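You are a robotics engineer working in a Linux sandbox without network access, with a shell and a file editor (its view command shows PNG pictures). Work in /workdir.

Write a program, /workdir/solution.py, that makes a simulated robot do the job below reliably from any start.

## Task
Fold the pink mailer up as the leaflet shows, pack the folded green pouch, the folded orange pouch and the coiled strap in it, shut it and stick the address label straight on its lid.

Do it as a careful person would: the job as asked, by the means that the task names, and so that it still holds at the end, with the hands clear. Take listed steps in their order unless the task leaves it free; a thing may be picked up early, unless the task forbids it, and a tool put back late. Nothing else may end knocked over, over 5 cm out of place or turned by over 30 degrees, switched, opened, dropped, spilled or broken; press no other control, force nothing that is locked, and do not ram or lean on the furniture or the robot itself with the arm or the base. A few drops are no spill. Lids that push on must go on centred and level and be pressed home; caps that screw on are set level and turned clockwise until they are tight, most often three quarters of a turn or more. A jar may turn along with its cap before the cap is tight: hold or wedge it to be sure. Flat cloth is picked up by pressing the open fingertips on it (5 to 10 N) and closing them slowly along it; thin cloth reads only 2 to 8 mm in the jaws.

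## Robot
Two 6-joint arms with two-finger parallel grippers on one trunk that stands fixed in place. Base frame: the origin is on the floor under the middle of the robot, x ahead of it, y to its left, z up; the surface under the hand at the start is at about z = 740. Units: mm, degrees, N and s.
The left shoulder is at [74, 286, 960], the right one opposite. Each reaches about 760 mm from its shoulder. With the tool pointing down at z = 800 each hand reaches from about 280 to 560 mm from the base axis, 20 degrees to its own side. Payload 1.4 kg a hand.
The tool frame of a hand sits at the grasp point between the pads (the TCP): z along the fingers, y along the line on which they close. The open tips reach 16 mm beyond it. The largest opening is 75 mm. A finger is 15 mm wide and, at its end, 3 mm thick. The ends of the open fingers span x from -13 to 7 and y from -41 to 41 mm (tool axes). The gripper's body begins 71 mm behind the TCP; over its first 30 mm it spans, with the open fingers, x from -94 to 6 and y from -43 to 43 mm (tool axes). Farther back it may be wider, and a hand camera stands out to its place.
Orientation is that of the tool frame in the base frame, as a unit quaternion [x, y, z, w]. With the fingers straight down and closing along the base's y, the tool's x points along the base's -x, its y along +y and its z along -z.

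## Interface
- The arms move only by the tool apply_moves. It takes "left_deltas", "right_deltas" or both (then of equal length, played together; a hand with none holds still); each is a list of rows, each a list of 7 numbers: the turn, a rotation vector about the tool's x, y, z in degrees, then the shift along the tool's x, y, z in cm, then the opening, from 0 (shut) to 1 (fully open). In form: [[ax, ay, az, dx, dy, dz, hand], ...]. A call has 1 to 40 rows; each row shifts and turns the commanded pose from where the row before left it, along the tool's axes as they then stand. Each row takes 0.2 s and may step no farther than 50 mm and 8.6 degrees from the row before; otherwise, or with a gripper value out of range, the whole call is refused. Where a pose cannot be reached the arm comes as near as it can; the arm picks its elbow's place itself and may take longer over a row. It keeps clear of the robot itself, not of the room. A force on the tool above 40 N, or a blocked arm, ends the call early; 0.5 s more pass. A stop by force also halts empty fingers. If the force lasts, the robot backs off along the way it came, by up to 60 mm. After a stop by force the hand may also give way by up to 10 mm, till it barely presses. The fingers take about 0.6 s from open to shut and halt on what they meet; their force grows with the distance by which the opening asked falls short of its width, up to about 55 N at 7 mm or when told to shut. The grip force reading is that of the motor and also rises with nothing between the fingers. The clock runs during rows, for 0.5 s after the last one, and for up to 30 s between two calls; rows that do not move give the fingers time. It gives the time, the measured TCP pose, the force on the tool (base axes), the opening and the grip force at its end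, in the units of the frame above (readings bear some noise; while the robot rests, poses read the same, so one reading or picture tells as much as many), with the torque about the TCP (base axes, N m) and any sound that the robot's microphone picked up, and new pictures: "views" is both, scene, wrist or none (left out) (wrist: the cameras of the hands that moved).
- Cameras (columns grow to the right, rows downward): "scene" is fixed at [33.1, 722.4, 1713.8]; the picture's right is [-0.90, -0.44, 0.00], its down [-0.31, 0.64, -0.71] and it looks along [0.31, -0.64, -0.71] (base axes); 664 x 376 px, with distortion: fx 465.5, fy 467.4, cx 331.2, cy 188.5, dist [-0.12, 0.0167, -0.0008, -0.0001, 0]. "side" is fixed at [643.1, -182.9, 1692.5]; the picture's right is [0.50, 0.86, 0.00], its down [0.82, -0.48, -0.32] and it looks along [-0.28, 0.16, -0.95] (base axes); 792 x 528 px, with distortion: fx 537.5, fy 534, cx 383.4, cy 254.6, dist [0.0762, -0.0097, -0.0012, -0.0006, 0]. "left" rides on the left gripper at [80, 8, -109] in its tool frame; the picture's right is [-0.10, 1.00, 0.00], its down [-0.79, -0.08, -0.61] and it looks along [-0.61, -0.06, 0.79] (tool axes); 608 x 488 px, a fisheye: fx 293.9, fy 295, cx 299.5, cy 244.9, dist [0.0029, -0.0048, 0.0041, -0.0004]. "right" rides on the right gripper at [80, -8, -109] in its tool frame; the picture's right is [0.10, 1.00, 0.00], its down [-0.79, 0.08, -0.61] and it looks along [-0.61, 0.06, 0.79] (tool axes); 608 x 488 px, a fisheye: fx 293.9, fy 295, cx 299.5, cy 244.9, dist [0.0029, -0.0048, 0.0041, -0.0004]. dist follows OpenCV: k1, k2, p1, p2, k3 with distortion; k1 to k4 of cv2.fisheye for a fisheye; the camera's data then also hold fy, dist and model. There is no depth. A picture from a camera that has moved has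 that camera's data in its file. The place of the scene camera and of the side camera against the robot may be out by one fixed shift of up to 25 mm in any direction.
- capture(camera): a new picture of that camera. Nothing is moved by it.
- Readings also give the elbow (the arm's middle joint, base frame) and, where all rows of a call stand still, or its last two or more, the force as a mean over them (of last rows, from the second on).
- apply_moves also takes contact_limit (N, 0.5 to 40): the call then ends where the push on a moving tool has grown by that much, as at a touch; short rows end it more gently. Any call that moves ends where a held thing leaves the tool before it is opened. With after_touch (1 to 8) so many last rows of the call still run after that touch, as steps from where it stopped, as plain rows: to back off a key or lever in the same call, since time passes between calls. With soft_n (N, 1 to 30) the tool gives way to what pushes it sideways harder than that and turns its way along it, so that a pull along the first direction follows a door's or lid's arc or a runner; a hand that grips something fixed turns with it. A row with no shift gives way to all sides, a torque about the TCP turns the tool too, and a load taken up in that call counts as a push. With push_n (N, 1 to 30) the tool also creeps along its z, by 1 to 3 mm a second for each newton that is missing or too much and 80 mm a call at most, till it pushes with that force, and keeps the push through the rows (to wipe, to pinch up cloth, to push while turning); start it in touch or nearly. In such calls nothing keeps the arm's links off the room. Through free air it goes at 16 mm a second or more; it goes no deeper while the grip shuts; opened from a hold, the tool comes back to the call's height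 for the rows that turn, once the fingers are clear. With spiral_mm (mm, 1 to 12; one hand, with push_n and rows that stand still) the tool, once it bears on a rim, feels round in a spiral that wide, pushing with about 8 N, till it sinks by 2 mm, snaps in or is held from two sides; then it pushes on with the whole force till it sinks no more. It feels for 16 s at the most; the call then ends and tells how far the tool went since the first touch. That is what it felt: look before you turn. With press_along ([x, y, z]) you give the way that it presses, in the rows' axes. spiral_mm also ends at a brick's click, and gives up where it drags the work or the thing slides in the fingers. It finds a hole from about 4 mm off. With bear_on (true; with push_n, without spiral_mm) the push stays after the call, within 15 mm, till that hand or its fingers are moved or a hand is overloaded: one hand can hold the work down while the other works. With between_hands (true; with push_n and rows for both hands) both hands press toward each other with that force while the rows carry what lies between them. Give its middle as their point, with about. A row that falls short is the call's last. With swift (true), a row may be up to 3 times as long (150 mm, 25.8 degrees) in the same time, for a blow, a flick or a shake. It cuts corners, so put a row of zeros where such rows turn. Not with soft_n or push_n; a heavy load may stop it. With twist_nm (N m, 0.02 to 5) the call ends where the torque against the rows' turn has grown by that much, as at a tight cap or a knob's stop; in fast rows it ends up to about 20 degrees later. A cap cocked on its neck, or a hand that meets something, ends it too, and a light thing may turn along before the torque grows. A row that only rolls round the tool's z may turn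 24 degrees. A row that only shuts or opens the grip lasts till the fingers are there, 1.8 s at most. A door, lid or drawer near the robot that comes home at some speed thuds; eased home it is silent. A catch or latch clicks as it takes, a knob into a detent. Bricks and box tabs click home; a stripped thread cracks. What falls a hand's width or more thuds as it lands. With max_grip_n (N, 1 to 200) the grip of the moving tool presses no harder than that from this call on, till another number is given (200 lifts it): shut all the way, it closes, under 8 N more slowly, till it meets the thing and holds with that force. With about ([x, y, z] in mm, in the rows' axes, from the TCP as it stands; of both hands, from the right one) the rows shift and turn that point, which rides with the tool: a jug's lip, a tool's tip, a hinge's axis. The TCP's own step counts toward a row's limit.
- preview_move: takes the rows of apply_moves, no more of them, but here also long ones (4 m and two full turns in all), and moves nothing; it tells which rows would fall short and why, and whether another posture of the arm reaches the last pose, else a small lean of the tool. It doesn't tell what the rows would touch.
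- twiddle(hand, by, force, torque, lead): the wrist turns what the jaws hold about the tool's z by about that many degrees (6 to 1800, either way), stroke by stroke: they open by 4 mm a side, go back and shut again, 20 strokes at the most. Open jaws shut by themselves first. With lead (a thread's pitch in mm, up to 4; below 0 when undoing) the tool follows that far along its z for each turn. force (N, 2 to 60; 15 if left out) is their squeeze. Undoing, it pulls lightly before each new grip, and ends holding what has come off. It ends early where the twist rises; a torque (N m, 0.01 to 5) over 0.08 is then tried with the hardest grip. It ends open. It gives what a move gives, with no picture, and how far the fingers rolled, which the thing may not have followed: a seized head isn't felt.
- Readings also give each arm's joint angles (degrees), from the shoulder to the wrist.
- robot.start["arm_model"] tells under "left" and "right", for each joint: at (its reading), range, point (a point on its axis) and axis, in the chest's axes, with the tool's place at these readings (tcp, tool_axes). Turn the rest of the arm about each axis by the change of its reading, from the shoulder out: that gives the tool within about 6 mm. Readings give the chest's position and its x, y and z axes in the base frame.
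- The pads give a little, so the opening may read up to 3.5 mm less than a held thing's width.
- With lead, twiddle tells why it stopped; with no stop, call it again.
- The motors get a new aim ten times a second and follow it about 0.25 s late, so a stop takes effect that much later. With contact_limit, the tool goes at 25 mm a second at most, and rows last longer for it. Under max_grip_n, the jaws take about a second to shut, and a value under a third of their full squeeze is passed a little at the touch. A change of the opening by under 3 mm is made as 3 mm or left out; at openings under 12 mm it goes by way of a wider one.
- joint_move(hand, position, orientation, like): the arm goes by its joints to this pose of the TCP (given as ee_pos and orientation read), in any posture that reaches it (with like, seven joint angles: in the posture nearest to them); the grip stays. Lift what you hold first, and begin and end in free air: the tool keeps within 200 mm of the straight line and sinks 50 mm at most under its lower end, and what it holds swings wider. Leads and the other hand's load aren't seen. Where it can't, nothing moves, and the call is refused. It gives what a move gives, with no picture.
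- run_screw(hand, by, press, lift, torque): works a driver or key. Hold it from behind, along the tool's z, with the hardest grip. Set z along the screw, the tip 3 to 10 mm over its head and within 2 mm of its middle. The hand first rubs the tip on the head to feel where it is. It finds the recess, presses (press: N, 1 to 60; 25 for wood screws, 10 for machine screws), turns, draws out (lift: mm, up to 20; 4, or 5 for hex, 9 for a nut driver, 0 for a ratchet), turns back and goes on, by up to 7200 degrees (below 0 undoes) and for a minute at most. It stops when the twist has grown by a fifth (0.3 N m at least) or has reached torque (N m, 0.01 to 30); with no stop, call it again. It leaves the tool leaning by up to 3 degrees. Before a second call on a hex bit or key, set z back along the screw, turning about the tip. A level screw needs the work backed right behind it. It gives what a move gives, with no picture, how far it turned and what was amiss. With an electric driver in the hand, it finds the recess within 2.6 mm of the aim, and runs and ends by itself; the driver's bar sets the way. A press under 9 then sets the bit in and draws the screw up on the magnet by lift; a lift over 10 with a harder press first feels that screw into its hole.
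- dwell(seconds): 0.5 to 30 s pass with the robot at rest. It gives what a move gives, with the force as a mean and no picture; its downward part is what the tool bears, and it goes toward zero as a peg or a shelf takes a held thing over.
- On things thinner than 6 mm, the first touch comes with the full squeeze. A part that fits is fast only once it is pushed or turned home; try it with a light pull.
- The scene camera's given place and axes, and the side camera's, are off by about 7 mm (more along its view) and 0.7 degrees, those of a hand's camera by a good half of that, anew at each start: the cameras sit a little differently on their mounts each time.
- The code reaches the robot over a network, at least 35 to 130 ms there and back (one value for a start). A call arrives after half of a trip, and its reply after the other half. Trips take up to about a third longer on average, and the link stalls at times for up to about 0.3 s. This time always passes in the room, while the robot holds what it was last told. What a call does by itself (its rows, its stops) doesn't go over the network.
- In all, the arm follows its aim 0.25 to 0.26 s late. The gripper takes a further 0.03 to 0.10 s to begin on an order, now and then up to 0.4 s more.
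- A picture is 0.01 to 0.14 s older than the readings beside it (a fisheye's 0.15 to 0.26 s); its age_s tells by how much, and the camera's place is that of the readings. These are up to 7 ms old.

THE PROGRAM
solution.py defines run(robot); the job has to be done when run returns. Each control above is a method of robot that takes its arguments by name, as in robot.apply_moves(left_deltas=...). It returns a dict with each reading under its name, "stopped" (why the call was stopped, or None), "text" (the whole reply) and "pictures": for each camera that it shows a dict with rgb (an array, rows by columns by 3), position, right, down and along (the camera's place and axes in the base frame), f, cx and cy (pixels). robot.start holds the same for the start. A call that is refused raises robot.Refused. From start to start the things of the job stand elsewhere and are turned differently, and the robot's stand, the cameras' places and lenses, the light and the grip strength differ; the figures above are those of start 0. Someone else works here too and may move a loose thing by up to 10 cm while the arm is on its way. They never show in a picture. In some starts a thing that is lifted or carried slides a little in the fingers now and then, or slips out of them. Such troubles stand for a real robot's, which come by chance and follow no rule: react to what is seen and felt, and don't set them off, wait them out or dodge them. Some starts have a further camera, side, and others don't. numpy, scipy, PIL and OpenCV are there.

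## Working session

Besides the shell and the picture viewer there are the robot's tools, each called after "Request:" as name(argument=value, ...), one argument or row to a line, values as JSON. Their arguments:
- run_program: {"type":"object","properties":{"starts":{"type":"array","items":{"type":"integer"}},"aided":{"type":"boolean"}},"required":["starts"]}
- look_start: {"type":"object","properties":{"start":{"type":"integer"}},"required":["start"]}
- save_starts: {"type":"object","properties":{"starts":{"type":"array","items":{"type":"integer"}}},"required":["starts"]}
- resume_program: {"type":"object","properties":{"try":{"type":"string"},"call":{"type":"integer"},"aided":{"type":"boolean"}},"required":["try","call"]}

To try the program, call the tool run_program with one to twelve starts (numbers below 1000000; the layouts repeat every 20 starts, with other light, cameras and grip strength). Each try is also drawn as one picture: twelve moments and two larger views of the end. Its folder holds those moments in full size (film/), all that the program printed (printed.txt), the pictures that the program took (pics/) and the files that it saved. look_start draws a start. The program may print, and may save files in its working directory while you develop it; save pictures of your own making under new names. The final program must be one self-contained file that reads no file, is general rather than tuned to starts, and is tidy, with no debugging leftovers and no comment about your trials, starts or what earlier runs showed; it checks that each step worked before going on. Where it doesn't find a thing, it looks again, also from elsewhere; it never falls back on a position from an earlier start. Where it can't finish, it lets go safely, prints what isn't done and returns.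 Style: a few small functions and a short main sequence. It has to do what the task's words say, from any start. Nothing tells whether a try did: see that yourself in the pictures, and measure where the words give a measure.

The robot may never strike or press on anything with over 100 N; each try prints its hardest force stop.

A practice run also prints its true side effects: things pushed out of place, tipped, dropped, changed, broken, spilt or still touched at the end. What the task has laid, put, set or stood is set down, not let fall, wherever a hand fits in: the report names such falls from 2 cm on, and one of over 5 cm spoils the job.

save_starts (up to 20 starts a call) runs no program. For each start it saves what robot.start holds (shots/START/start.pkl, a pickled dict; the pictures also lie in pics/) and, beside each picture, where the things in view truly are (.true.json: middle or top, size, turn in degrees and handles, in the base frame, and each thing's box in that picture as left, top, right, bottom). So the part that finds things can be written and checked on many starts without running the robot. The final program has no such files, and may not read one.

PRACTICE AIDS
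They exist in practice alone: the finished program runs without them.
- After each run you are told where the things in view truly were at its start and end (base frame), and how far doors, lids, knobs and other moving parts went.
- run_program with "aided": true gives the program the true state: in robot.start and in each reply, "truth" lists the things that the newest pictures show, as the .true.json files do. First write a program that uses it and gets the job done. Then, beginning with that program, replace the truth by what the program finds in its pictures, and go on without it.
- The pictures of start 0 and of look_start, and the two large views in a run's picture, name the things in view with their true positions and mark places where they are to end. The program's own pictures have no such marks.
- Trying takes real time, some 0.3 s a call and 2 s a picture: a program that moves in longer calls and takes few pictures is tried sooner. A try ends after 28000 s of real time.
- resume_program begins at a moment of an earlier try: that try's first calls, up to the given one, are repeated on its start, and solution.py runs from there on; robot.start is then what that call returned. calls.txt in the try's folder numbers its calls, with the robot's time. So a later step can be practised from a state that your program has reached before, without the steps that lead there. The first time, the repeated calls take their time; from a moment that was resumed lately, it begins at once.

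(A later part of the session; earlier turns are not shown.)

View /workdir/tmp/o.png

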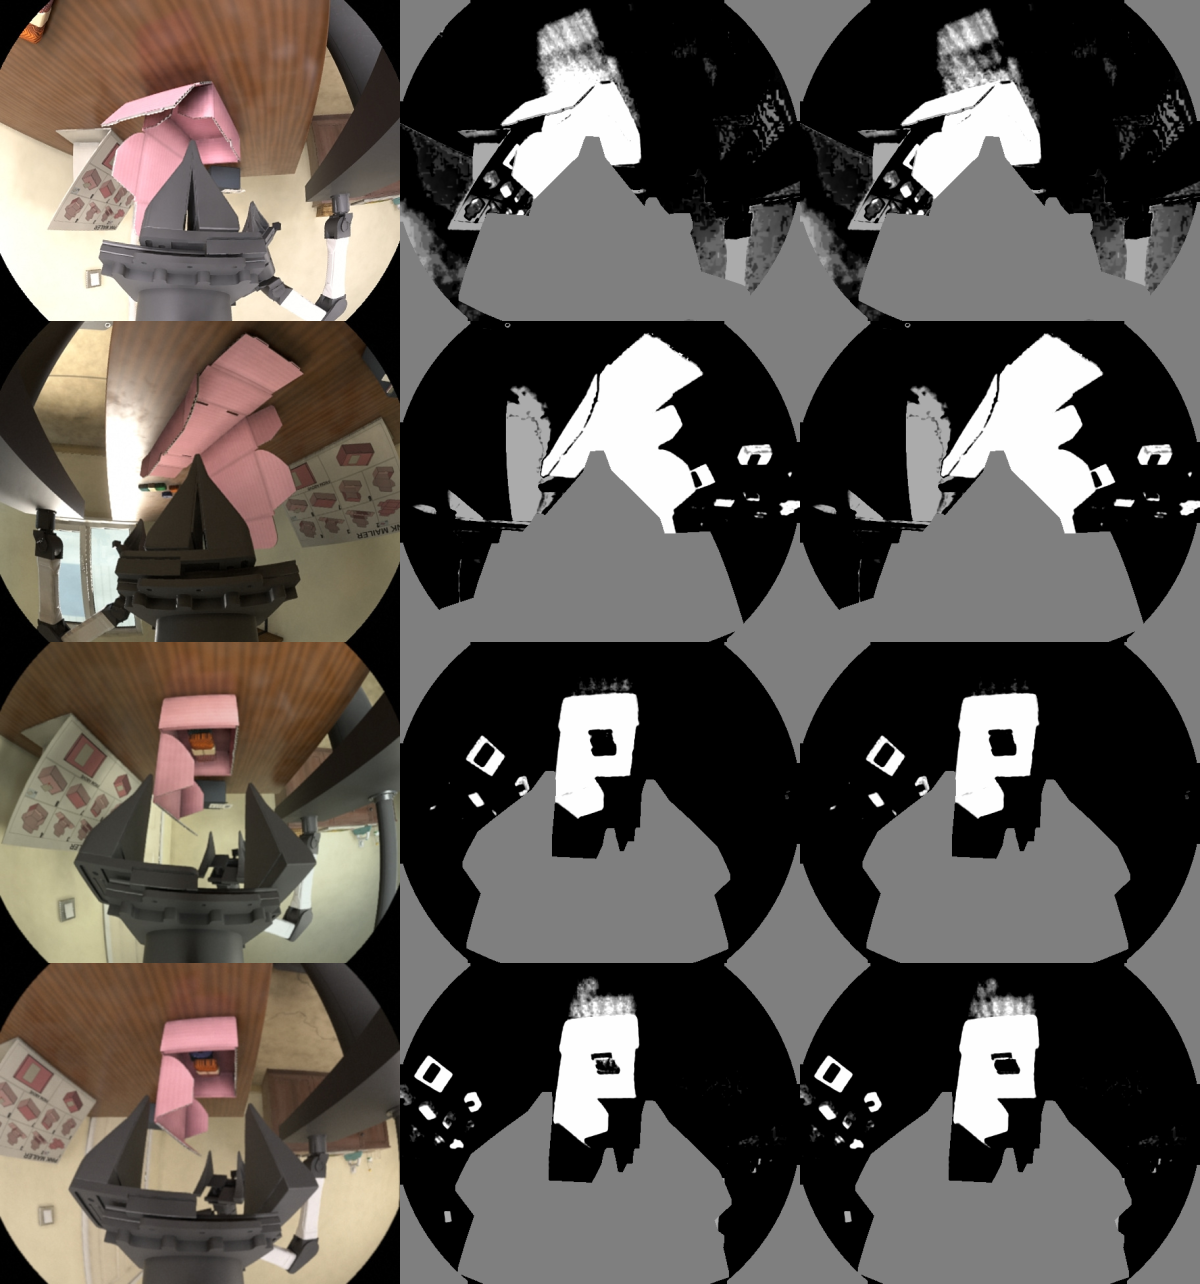

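```bash
cd /workdir; wc src/*.py; cat src/a_base.py
```

```text
   333   1836  13618 src/a_base.py
   274   1789  13380 src/b_vision.py
   362   2196  18407 src/c_job.py
   305   2076  15676 src/d_place.py
   254   1143  10074 src/devtail.py
   462   3003  22124 src/e_fold.py
    18     73    648 src/exp.py
   349   2145  16268 src/f_close.py
  2085  13045  99473 src/main.py
  4442  27306 209668 total
"""Fold the pink mailer, pack the pouches and the strap in it, shut it and label it.

Lengths are mm, angles degrees, forces N. The mailer's frame has its origin under the middle
of the base, u along the front wall to the right, v toward the lid and z up. Way points are
written for the right hand (side 1) and mirrored for the left one (side -1).
"""
import contextlib
import itertools
import re
from collections import namedtuple

import cv2
import numpy as np

TABLE = 740.0
CARD = 2.7
RIGHT, LEFT = 1, -1
FRONT, BACK = -1, 1
X, Y, Z = np.eye(3)
OUT, NEAR = X, -Y
TIP = np.array([0.0, 0.0, 16.0])

Way = namedtuple("Way", "pose gap load")
NO_LOAD = np.zeros(6)


class Trouble(Exception):
    """A step did not go as it should."""


# ---------------------------------------------------------------- geometry

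def unit(v):
    return np.asarray(v, float) / np.linalg.norm(v)


def polar(angle):
    return np.array([np.cos(np.radians(angle)), np.sin(np.radians(angle))])


def rot(axis, angle):
    return cv2.Rodrigues(axis * np.radians(angle))[0]


def rotvec(R):
    sine = np.array([R[2, 1] - R[1, 2], R[0, 2] - R[2, 0], R[1, 0] - R[0, 1]]) / 2
    if np.linalg.norm(sine) < 1e-3 and np.trace(R) > 0:
        return np.degrees(sine)
    return np.degrees(cv2.Rodrigues(np.ascontiguousarray(R))[0].ravel())


def pose(R=np.eye(3), p=(0, 0, 0)):
    T = np.eye(4)
    T[:3, :3], T[:3, 3] = R, p
    return T


def inv(T):
    return pose(T[:3, :3].T, -T[:3, :3].T @ T[:3, 3])


def place(T, points):
    return np.asarray(points, float) @ T[:3, :3].T + T[:3, 3]


def hinge(point, axis, angle):
    R = rot(axis, angle)
    return pose(R, point - R @ point)


def nudge(x):
    """The pose made of a shift x[:3] and a rotation vector x[3:6]."""
    return pose(rot(x[3:6], 1), x[:3])


def blend(A, B, t):
    R = A[:3, :3] @ rot(rotvec(A[:3, :3].T @ B[:3, :3]), t)
    return pose(R, A[:3, 3] * (1 - t) + B[:3, 3] * t)


def apart(A, B):
    """Distance and angle between two poses."""
    return np.linalg.norm(A[:3, 3] - B[:3, 3]), np.linalg.norm(rotvec(A[:3, :3].T @ B[:3, :3]))


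def flat(x, y, yaw, z=TABLE):
    return pose(rot(Z, yaw), (x, y, z))


def yaw_of(T):
    return np.degrees(np.arctan2(T[1, 0], T[0, 0]))


def aim(along, camera):
    """Tool axes with the fingers along one direction and the camera's side toward another."""
    z = unit(along)
    x = unit(camera - z * np.dot(camera, z))
    return np.column_stack([x, np.cross(z, x), z])


def lean(inward, forward=0):
    """Finger direction that leans toward -u and toward +v by these angles."""
    return unit([-np.tan(np.radians(inward)), np.tan(np.radians(forward)), -1])


def slant(angle, bearing):
    """Finger direction that leans by an angle, toward -u at bearing 0 and toward +v at 90."""
    c, s = polar(angle)
    return np.array([-s * polar(bearing)[0], s * polar(bearing)[1], -c])


def rectangle(u0, u1, v0, v1):
    return [(u0, v0), (u1, v0), (u1, v1), (u0, v1)]


def rim(corners, step, z=0.0):
    """Points all round a polygon."""
    corners = np.array(corners, float)
    points = np.vstack([np.linspace(a, b, int(np.linalg.norm(b - a) / step) + 1, endpoint=False)
                        for a, b in zip(corners, np.roll(corners, -1, 0))])
    return np.column_stack([points, np.full(len(points), z)])


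def regress(errors, x, prior, sigma, tolerance):
    """One Gauss-Newton step that discounts errors beyond the tolerance."""
    now = errors(x)
    J = np.column_stack([(errors(x + step) - now) / 0.01 for step in np.eye(len(x)) * 0.01])
    change = np.zeros(len(x))
    for widen in (4, 2, 1, 1, 1):
        weighted = J.T / (1 + ((now + J @ change) / (tolerance * widen)) ** 2) ** 2
        change = -np.linalg.solve(weighted @ J + np.diag(sigma ** -2.0), weighted @ now + (x - prior) / sigma ** 2)
    return x + change, now + J @ change


# ---------------------------------------------------------------- the mailer

def mirrored(half):
    return half + [(-u, v) for u, v in half[::-1]]


def mailer_panels():
    """Each panel of the flat blank: its parent, a point on its crease, the crease's axis, its corners."""
    ear = [(92.4, 59.5), (140, 59.5), (144, 63.5), (144, 99.5), (120, 113), (92.4, 115)]
    wing = [(85, 121), (97.5, 123.5), (109, 131), (120, 142.5), (135.7, 165), (135.7, 202), (85, 220)]
    panels = {
        "base": (None, (0, 0), X, rectangle(-95.7, 95.7, -56.6, 56.6)),
        "front": ("base", (0, -56.6), -X, mirrored([(3, -107), (7, -109.5), (10, -116.6), (93.5, -116.6), (93.5, -56.6)])),
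        "back": ("base", (0, 56.6), X, rectangle(-93.5, 93.5, 56.6, 117.3)),
        "lid": ("back", (0, 117.3), X, rectangle(-85, 85, 117.3, 227.1)),
        "tuck": ("lid", (0, 227.1), X, mirrored([(80, 227.1), (80, 260), (78, 269), (74, 275.5), (68, 279.5), (60, 281)])),
    }
    for s in (RIGHT, LEFT):
        for name, parent, crease, corners in (
                ("outer", "base", 95.7, rectangle(95.7, 156.8, -57.6, 57.6)),
                ("top", ("outer", s), 156.8, rectangle(156.8, 163.6, -53, 53)),
                ("inner", ("top", s), 163.6, [(163.6, -53), (222, -50.3), (222, 50.3), (163.6, 53)]),
                ("front ear", "front", 92.4, [(u, -v) for u, v in ear]),
                ("back ear", "back", 92.4, ear),
                ("wing", "lid", 85, wing)):
            panels[name, s] = (parent, (s * crease, 0), -s * Y, [(s * u, v) for u, v in corners])
    return panels


PANELS = mailer_panels()
RIMS = {name: rim(panel[3], 8, CARD / 2) for name, panel in PANELS.items()}
CREASES = list(PANELS)[1:]
FLAT = dict.fromkeys(CREASES, 0.0)
WALL = {FRONT: "front", BACK: "back"}
WALL_FOOT = np.array([56.6, CARD / 2])
LID_HINGE = np.array([56.6, 62.1])
LID_LENGTH = 109.8


def panel_frames(angles):
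    frames = {"base": np.eye(4)}
    for name in CREASES:
        parent, (u, v), axis, _ = PANELS[name]
        frames[name] = frames[parent]
        if angles[name]:
            frames[name] = frames[parent] @ hinge(np.array([u, v, CARD / 2]), axis, angles[name])
    return frames


def panel_rims(angles):
    frames = panel_frames(angles)
    return [place(frames[name], RIMS[name]) for name in PANELS]


# ---------------------------------------------------------------- the arms

JOINTS = [0, 1, 3, 4, 5, 6]
LEAST_ELBOW = 15.0
GIVE = 57.3 / np.array([72, 72, 68, 10.3, 10.5, 10])
LINK_MASS = np.array([1.3, 1.0, 0.4, 0.35, 0.7])
# An arm's errors: joint offsets, tool pose, base pose, sag of five joints under their own weight.
ERROR_MEAN = np.r_[np.zeros(18), 0.05, 0, 0.6, 0.5, 0]
ERROR_SIGMA = np.array([2.0] * 6 + [3] * 3 + [0.5] * 3 + [3] * 3 + [1] * 3 + [0.1, 0.1, 0.5, 0.5, 0.5])


def read_pose(reading, name):
    q = unit(reading[name + "_orientation"])
    K = np.cross(np.eye(3), q[:3])
    return pose(np.eye(3) + 2 * q[3] * K + 2 * K @ K, reading[name + "_ee_pos"])


def camera_pose(picture):
    u, _, v = np.linalg.svd(np.column_stack([picture["right"], picture["down"], picture["along"]]))
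    return pose(u @ v, picture["position"])


def block(*choices):
    return list(itertools.product(*choices))


def hand_parts(gap):
    """Convex parts of a hand in its tool frame; the camera comes last."""
    parts = []
    for s in (1, -1):
        ends = [block((-7, 7), (s * gap / 2, s * (gap / 2 + 3)), (16,)),
                block((-33, 7), (s * gap / 2, s * (gap / 2 + 7)), (-9,)),
                block((-94, 7), (s * gap / 2, s * (gap / 2 + 28)), (-50, -70))]
        parts += [ends[0] + ends[1], ends[1] + ends[2]]
    return parts + [block((-94, 7), (-50, 50), (-62, -105)), block((-80, -8), (-40, 40), (-105, -200)),
                    block((0, 105), (-25, 25), (-100, -135))]


class Arm:
    """One arm's kinematics, its errors as far as they are known, and what it was last told."""

    def __init__(self, start, side):
        self.side, self.name = side, "right" if side == RIGHT else "left"
        model = start["arm_model"][self.name]
        chest = pose(np.array(start["chest axes"]).T, start["chest position"])
        self.zero, self.limits = np.array(model["at"])[JOINTS], np.array(model["range"])[JOINTS]
        self.limits[2, 0] = LEAST_ELBOW
        self.points = place(chest, np.array(model["point"])[JOINTS])
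        self.axes = np.array([unit(chest[:3, :3] @ model["axis"][j]) for j in JOINTS])
        self.tool = self.command = read_pose(start, self.name)
        self.mount = self.camera = inv(self.tool) @ camera_pose(start["pictures"][self.name])
        self.errors = ERROR_MEAN
        self.joints = self.zero
        self.gap = min(75.0, start[self.name + "_finger_gap"])
        self.goal = Way(self.true_pose(), self.gap, NO_LOAD)

    def forward(self, q):
        """The tool's pose, and a point on each joint's axis with its direction."""
        T, points, axes = np.eye(4), [], []
        for point, axis, angle in zip(self.points, self.axes, q - self.zero):
            points.append(place(T, point))
            axes.append(T[:3, :3] @ axis)
            T = T @ hinge(point, axis, angle)
        return T @ self.tool, np.array(points), np.array(axes)

    def inverse(self, T, q=None):
        """Joint angles for a pose, and how far they stay from their limits (below 0: out of reach)."""
        if q is None:
            wrist = place(T, (-44, 0, -166)) - self.points[0]
            q = np.array([self.side * np.degrees(np.arctan2(wrist[1], wrist[0])), 30, 90, 50, 90, 0])
            q[5] = self.side * rotvec(self.forward(q)[0][:3, :3].T @ T[:3, :3])[2]
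        weight = np.array([1, 1, 1, 3, 3, 3.0])
        for _ in range(25):
            now, points, axes = self.forward(q)
            error = np.r_[T[:3, 3] - now[:3, 3], rotvec(T[:3, :3] @ now[:3, :3].T)] * weight
            if np.abs(error).max() < 0.05:
                break
            J = np.vstack([np.radians(np.cross(axes, now[:3, 3] - points)).T, axes.T]) * weight[:, None]
            step = np.linalg.solve(J.T @ J + 0.05 * np.eye(6), J.T @ error)
            if q[2] < LEAST_ELBOW - 7 and step[2] < 0:
                J[:, 2] = 0
                step = np.linalg.solve(J.T @ J + 0.05 * np.eye(6), J.T @ error)
            q = q + step * min(1, 20 / np.abs(step).max())
            q[2] = max(q[2], LEAST_ELBOW - 8)
        margin = np.minimum(q - self.limits[:, 0], self.limits[:, 1] - q).min()
        return q, margin if np.abs(error).max() < 1 else -99

    def weight_torques(self, q):
        T, points, axes = self.forward(q)
        centres = np.vstack([(points[1:4] + points[2:5]) / 2, points[5], place(T, (-40, 0, -100))])
        levers = np.array([LINK_MASS[j:] @ (centres[j:] - points[j + 1]) for j in range(5)]) / 1000
        return np.r_[0, (axes[1:] * np.cross(levers, -9.81 * Z)).sum(1)]

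    @staticmethod
    def base_error(errors):
        centre = pose(p=(350, 0, TABLE))
        return centre @ nudge(errors[12:18]) @ inv(centre)

    def true_pose(self, q=None, errors=None, torques=None):
        """Where the tool really is when the joints read q."""
        q = self.joints if q is None else q
        errors = self.errors if errors is None else errors
        torques = self.weight_torques(q) if torques is None else torques
        bent = q + errors[:6] + np.r_[0, errors[18:]] * torques
        return self.base_error(errors) @ self.forward(bent)[0] @ nudge(errors[6:12])

    def joints_for(self, way, q):
        """The joint angles to ask for, so that the soft arm is at the way point and bears its load."""
        bent = self.inverse(inv(self.base_error(self.errors)) @ way.pose @ inv(nudge(self.errors[6:12])), q)[0]
        q = bent - self.errors[:6]
        q = q - np.r_[0, self.errors[18:]] * self.weight_torques(q)
        if way.load.any():
            _, points, axes = self.forward(bent)
            levers = np.cross(axes, way.pose[:3, 3] - points)
            give = GIVE * (levers @ way.load[:3] / 1000 + axes @ way.load[3:])
            shift, turn = np.linalg.norm(np.radians(give) @ levers), np.linalg.norm(give @ axes)
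            q = q + give / max(1, np.abs(give).max() / 12.8, shift / 120, turn / 26)
        return q

    def nearest(self, q):
        """The pose of these joint angles; beyond their limits, the most like it with the fingertips in place."""
        want, (low, high) = self.forward(q)[0], (self.limits + (1.5, -1.5)).T
        free, q = (low < q) & (q < high), np.clip(q, low, high)
        for _ in range(0 if free.all() else 5):
            now, points, axes = self.forward(q)
            error = np.r_[place(want, TIP) - place(now, TIP), 0.3 * rotvec(want[:3, :3] @ now[:3, :3].T)]
            J = np.vstack([np.radians(np.cross(axes, place(now, TIP) - points)).T, 0.3 * axes.T]) * free
            q = np.clip(q + np.linalg.solve(J.T @ J + 0.02 * np.eye(6), J.T @ error), low, high)
        return self.forward(q)[0]

    def reaches(self, way, margin=8, elbow=33):
        """Whether the hand can take this way point, clear of the trunk and with the elbow bent."""
        x, _, z = place(way.pose, np.vstack(hand_parts(way.gap))).T
        q, room = self.inverse(way.pose)
        return (x > np.where(z < 855, 168, 125)).all() and room > margin and q[2] > elbow

    def solids(self, gap):
        """Convex parts of the hand, the wrist and the forearm, where they are now."""
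        T = self.true_pose()
        _, points, _ = self.forward(self.joints)
        cube = np.array(block((-1, 1), (-1, 1), (-1, 1)))
        links = [np.vstack([a + 42 * cube, b + 42 * cube])
                 for a, b in ((points[2], points[3]), (points[3], place(T, (-44, 0, -175))))]
        return links + [place(T, part) for part in hand_parts(gap)]
```

```bash
cd /workdir; cat src/b_vision.py
```

```text
# ---------------------------------------------------------------- seeing

def project(picture, points):
    """Pixels of points given in the camera's frame."""
    x, y, z = np.moveaxis(points, -1, 0)
    k = picture["dist"]
    if picture.get("model") == "fisheye":
        r = np.hypot(x, y) + 1e-9
        t = np.arctan2(r, z)
        t2 = np.minimum(t * t, 2.2)
        scale = t * (1 + t2 * (k[0] + t2 * (k[1] + t2 * (k[2] + t2 * k[3])))) / r
        u, v = x * scale, y * scale
    else:
        a, b = x / np.maximum(z, 1), y / np.maximum(z, 1)
        r2 = np.minimum(a * a + b * b, 2)
        scale = 1 + r2 * (k[0] + r2 * (k[1] + r2 * k[4]))
        u = a * scale + 2 * k[2] * a * b + k[3] * (r2 + 2 * a * a)
        v = b * scale + k[2] * (r2 + 2 * b * b) + 2 * k[3] * a * b
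    return np.stack([picture["f"] * u + picture["cx"], picture["fy"] * v + picture["cy"]], -1)


def sample(image, pixels):
    return cv2.remap(image, np.float32(pixels[..., 0]), np.float32(pixels[..., 1]), cv2.INTER_LINEAR)


class View:
    """A picture, its camera's pose, and the pixels that the arms leave clear."""

    def __init__(self, picture, camera, solids=()):
        self.picture, self.camera = picture, camera
        hidden = np.zeros(picture["rgb"].shape[:2], np.uint8)
        for solid in solids:
            a, b = np.triu_indices(len(solid), 1)
            points = place(inv(camera), np.linspace(solid[a], solid[b], 5).reshape(-1, 3))
            points = points[points[:, 2] > 0.1 * np.linalg.norm(points, axis=1)]
            if len(points) > 2:
                cv2.fillConvexPoly(hidden, cv2.convexHull(np.int32(project(picture, points))), 1)
        if picture.get("model") == "fisheye":
            rows, columns = np.indices(hidden.shape)
            hidden[np.hypot(columns - picture["cx"], rows - picture["cy"]) > 1.07 * picture["f"]] = 1
        self.clear = 1 - cv2.dilate(hidden, np.ones((9, 9)))

    def pixels(self, points):
        return project(self.picture, place(inv(self.camera), points))

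    def smooth(self):
        return cv2.GaussianBlur(np.float32(self.picture["rgb"]), (0, 0), 0.8)

    def magenta(self):
        """About linear in how much of a pixel the card covers, also where it is over-exposed."""
        rgb = self.smooth()
        return rgb @ np.float32([1, -2, 1]) + np.maximum(rgb[..., 1] - 170, 0)

    def colours(self):
        """Red against green, blue against green and brightness, all as logarithms."""
        red, green, blue = cv2.split(np.log(self.smooth() + 8))
        return red - green, blue - green, green

    def evidence(self, kind):
        """From -1 to 1 for each pixel, how much it looks like this kind of thing; 0 where it is hidden."""
        return np.clip(kind(*self.colours()), -1, 1) * self.clear

    def plan(self, image, plane, radius, step):
        """The image as it falls on a plane, as a square map with u along its columns."""
        ticks = np.arange(-radius, radius + 0.1, step)
        u, v = np.meshgrid(ticks, ticks)
        return sample(np.float32(image), self.pixels(place(plane, np.dstack([u, v, 0 * u]))))

    def silhouette(self, box, angles, shrink=1):
        mask = np.zeros(self.clear[::shrink, ::shrink].shape, np.uint8)
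        rims = panel_rims(angles)
        pixels = np.int32(self.pixels(place(box, np.vstack(rims))) * (16 / shrink))
        for outline in np.split(pixels, np.cumsum([len(r) for r in rims[:-1]])):
            cv2.fillPoly(mask, [outline], 1, shift=4)
        return mask


def pink(red, blue, light):
    """Pink card; where it is over-exposed it fades to white, which counts a little."""
    least = np.clip(0.17 - 0.3 * (light - 4.9), 0.05, 0.17)
    white = np.minimum((light - 5.27) / 0.05, (red + blue + 0.04) / 0.03)
    return np.maximum(np.minimum(red + blue - least, red - 0.75 * least) / 0.07, np.minimum(white, 0.35))


def paper(red, blue, light):
    return np.minimum((light - 4.75) / 0.25, (0.17 - red - blue) / 0.07)


def cream(red, blue, light):
    return np.minimum((light - 4.8) / 0.3, (-0.08 - blue) / 0.08)


def wood(red, blue, light):
    """The table top: the warmest colour that fills much of the picture."""
    warm = red - blue
    usual = np.percentile(warm[(light > 3.4) & (warm > 0.25)], 85)
    return np.minimum(warm - max(0.76 * usual, 0.42), 0.15 - red - blue) / 0.04


def green(red, blue, light):
    return np.minimum(-0.1 - red, 0.3 - blue) / 0.12


def orange(red, blue, light):
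    return (red - blue - 0.95) / 0.3


def navy(red, blue, light):
    return (blue - 0.25) / 0.1


def slate(red, blue, light):
    return np.minimum(0.08 - red, 4.75 - light) / 0.1


# A thing's look: its patches as colour and polygons, their height, and the turns that differ.
Look = namedtuple("Look", "patches height turns")
ENDS = rectangle(-48, -12, -23, 23), rectangle(12, 48, -23, 23)
BAND = rectangle(-11, 11, -24, 24)
LOOKS = {
    "mailer": Look([(pink, [panel[3] for panel in PANELS.values()])], CARD, 360),
    "green pouch": Look([(green, ENDS[:1]), (cream, [BAND]), (green, ENDS[1:])], 14, 180),
    "orange pouch": Look([(orange, ENDS[:1]), (cream, [BAND]), (pink, ENDS[1:])], 14, 360),
    "strap": Look([(navy, [[20 * polar(a) for a in range(0, 360, 20)]])], 12, 1),
    "label": Look([(paper, [rectangle(-30, 30, -40, 40)]), (slate, [rectangle(-58, 58, 42, 100)])], 75, 360),
}


def find(name, views, plane, radius, step, turns=None, patches=None):
    """The best place for a thing on a plane: a score up to 1 and its pose."""
    patches = LOOKS[name].patches[:patches]
    level = plane @ pose(p=(0, 0, LOOKS[name].height))
    size = int(max(np.linalg.norm(o, axis=1).max() for _, outlines in patches for o in outlines) / step) + 6
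    reach = (int(radius / step) + size) * step
    seen = np.maximum(sum(view.plan(view.clear, level, reach, step) for view in views), 1)
    maps = {kind: sum(view.plan(view.evidence(kind), level, reach, step) for view in views) / seen for kind in dict(patches)}
    found = []
    for turn in np.arange(0, LOOKS[name].turns, 6) if turns is None else turns:
        scores = 0
        for kind, outlines in patches:
            inside = np.zeros((2 * size + 1,) * 2, np.uint8)
            for outline in outlines:
                cv2.fillPoly(inside, [np.int32((np.array(outline) @ rot(Z, turn)[:2, :2].T / step + size) * 16)], 1, shift=4)
            around = cv2.dilate(inside, cv2.getStructuringElement(cv2.MORPH_ELLIPSE, (9, 9))) - inside
            template = np.float32(inside / inside.sum() - around / around.sum()) / (2 * len(patches))
            scores = scores + cv2.matchTemplate(maps[kind], template, cv2.TM_CCORR)
        _, score, _, spot = cv2.minMaxLoc(scores)
        found.append((score, *(np.array(spot) - int(radius / step)) * step, turn))
    score, u, v, turn = max(found)
    return score, plane @ flat(u, v, turn, 0)


def find_exactly(name, views, plane, radius):
    score, rough = find(name, views, plane, radius, 3 if radius < 200 else 4)
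    turns = np.arange(-7, 7.1, 1) if LOOKS[name].turns > 1 else [0]
    return score, find(name, views, rough, 8, 1, turns, 1 if name == "label" else None)[1]


def find_edges(view, magenta, pixels, normals, radius):
    """Along each normal, how far out the pink ends, and whether it clearly does."""
    reach = np.arange(-radius - 3, radius + 3.1, 0.5)
    lines = pixels[:, None] + reach[:, None] * normals[:, None]
    profile = sample(magenta[1], lines)
    seen = sample(np.float32(view.clear), lines) > 0.99
    drop = cv2.GaussianBlur(profile[:, :-6] - profile[:, 6:], (5, 1), 1) * seen[:, :-6] * seen[:, 6:]
    best = np.argmax(drop * (1 - 0.5 * (reach[3:-3] / (radius + 2)) ** 2), 1)
    offset = reach[3:-3][best]
    level = sample(magenta[0], pixels[:, None] + (offset[:, None] + np.arange(-3, 3.1, 0.5))[..., None] * normals[:, None])
    high, low = level[:, :2].mean(1, keepdims=True), level[:, -2:].mean(1, keepdims=True)
    offset = offset + (np.clip((level - low) / np.maximum(high - low, 1e-3), 0, 1).sum(1) - 6.5) / 2
    return offset, drop[np.arange(len(best)), best] > 0.7


def outline_points(view, box, angles):
    """The rim points that lie on the mailer's visible outline, with their outward normals in the picture."""
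    frames, rims = panel_frames(angles), panel_rims(angles)
    points = place(box, np.vstack(rims))
    ahead = place(box, np.vstack([np.roll(r, -1, 0) for r in rims]))
    faces = np.vstack([np.tile((box @ frames[name])[:3, 2], (len(RIMS[name]), 1)) for name in PANELS])
    pixels = view.pixels(points)
    along = view.pixels(ahead) - pixels
    normals = along[:, ::-1] * (1, -1) / (np.linalg.norm(along, axis=1, keepdims=True) + 1e-9)
    shape = np.float32(view.silhouette(box, angles))
    out, within = (sample(shape, pixels[:, None] + sign * np.array([[3.0], [6.0]]) * normals[:, None]).max(1) for sign in (1, -1))
    normals[within < out] *= -1
    bulge = np.abs(((view.pixels(points + faces * CARD / 2) - pixels) * normals).sum(1))
    clear = sample(np.float32(view.clear), pixels[:, None] + np.array([[-4.0], [4.0]]) * normals[:, None]).min(1) > 0.99
    chosen = np.flatnonzero((np.minimum(out, within) < 0.01) & clear & (np.linalg.norm(along, axis=1) > 1))
    return chosen, pixels[chosen], normals[chosen], bulge[chosen]


def fit_outline(view, box, angles, loose, camera_sigma, box_sigma, radii):
    """Fit camera, mailer and loose creases to the pink outline; also tell how many of its points agree."""
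    magenta = view.magenta(), np.clip(pink(*view.colours()), -1, 1)
    sigma = np.r_[np.repeat(camera_sigma, 3), box_sigma, box_sigma, box_sigma / 2, [5.0] * len(loose)]
    x = prior = np.zeros(len(sigma))
    camera, agree, total = view.camera, 0, 1

    def state(x):
        return camera @ nudge(x), box @ flat(*x[6:9], 0), {**angles, **{n: angles[n] + d for n, d in zip(loose, x[9:])}}

    for radius in radii:
        view.camera, *now = state(x)
        chosen, pixels, normals, bulge = outline_points(view, *now)
        if len(chosen) < 20:
            break
        offset, sharp = find_edges(view, magenta, pixels, normals, radius)
        target = (pixels * normals).sum(1) + offset - bulge

        def errors(x):
            eye, frame, folds = state(x)
            seen = project(view.picture, place(inv(eye) @ frame, np.vstack(panel_rims(folds))[chosen]))
            return ((seen * normals).sum(1) - target)[sharp] / 1.5

        x, left = regress(errors, x, prior, sigma, max(radius / 8, 0.7))
        agree, total = (np.abs(left) < 1.3).sum(), 0.4 * len(chosen) + 0.6 * sharp.sum()
    view.camera = camera
    return (*state(x), agree, agree / total)


def search_mailer(view, box, angles, unsure, steps):
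    """Move the mailer and its unsure creases till its silhouette covers the pink best."""
    evidence = np.ascontiguousarray(view.evidence(pink)[::2, ::2])

    def cover(frame, folds):
        return float((evidence * view.silhouette(frame, folds, 2)).sum())

    def swing(folds):
        for name, (low, high) in unsure.items():
            trials = [{**folds, name: a} for a in (folds[name], *np.arange(low, high + 1, 5.0))]
            folds = max(trials, key=lambda f: cover(box, f) - 0.5 * abs(f[name] - angles[name]))
        return folds

    folds = swing(angles)
    for step, count in steps:
        shifts = np.arange(-count, count + 1) * step
        trials = [box @ flat(u, v, turn, 0) for u in shifts for v in shifts for turn in (0, -step / 2, step / 2)]
        box = max(trials, key=lambda frame: cover(frame, folds))
    return box, swing(folds)


def finger_edges():
    """Points on the edges of the open fingertips, each with a second point on the edge and one inside."""
    edges = []
    for a, b, inside in (((7, 40.3, 15), (7, 44.1, -7), (7, 37.5, 0)), ((7, 38.1, 16), (7, 39.7, 16), (7, 38.5, 0)),
                         ((6, 37.5, 16), (-5, 37.5, 16), (7, 40.5, 0))):
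        edges += [np.array([p, p + 0.01 * np.subtract(b, a), inside]) * (1, s, 1) for p in np.linspace(a, b, 8) for s in (1, -1)]
    return np.array(edges)


def find_mount(arm, views):
    """The hand camera's pose on the tool, from where the open fingers stand out against the pink card."""
    magenta, edges = np.mean([view.magenta() for view in views], 0), finger_edges()

    def seen(shift):
        point, ahead, inside = np.moveaxis(project(views[0].picture, place(inv(arm.mount), edges - shift)), 1, 0)
        normals = (ahead - point)[:, ::-1] * (1, -1) / np.linalg.norm(ahead - point, axis=1, keepdims=True)
        return point, normals * np.sign(((point - inside) * normals).sum(1, keepdims=True))

    def profile(shift, reach):
        point, normals = seen(shift)
        return sample(magenta, point[:, None] + np.array(reach)[:, None] * normals[:, None])

    ticks = np.arange(-12, 12.1, 2)
    shift = max(np.array(block(ticks, ticks, ticks[::2])), key=lambda s: np.diff(profile(s, (-1.5, 1.5))).mean())
    for _ in range(5):
        point, normals = seen(shift)
        level = profile(shift, np.arange(-2.5, 2.6, 0.5))
        low, high = level[:, :2].mean(1, keepdims=True), level[:, -2:].mean(1, keepdims=True)
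        offset = (5.5 - np.clip((level - low) / np.maximum(high - low, 1e-3), 0, 1).sum(1)) / 2
        shift = regress(lambda s: ((seen(s)[0] - point) * normals).sum(1) - offset, shift, 0, np.full(3, 6.0), 1.5)[0]
    return pose(p=shift) @ arm.mount
```

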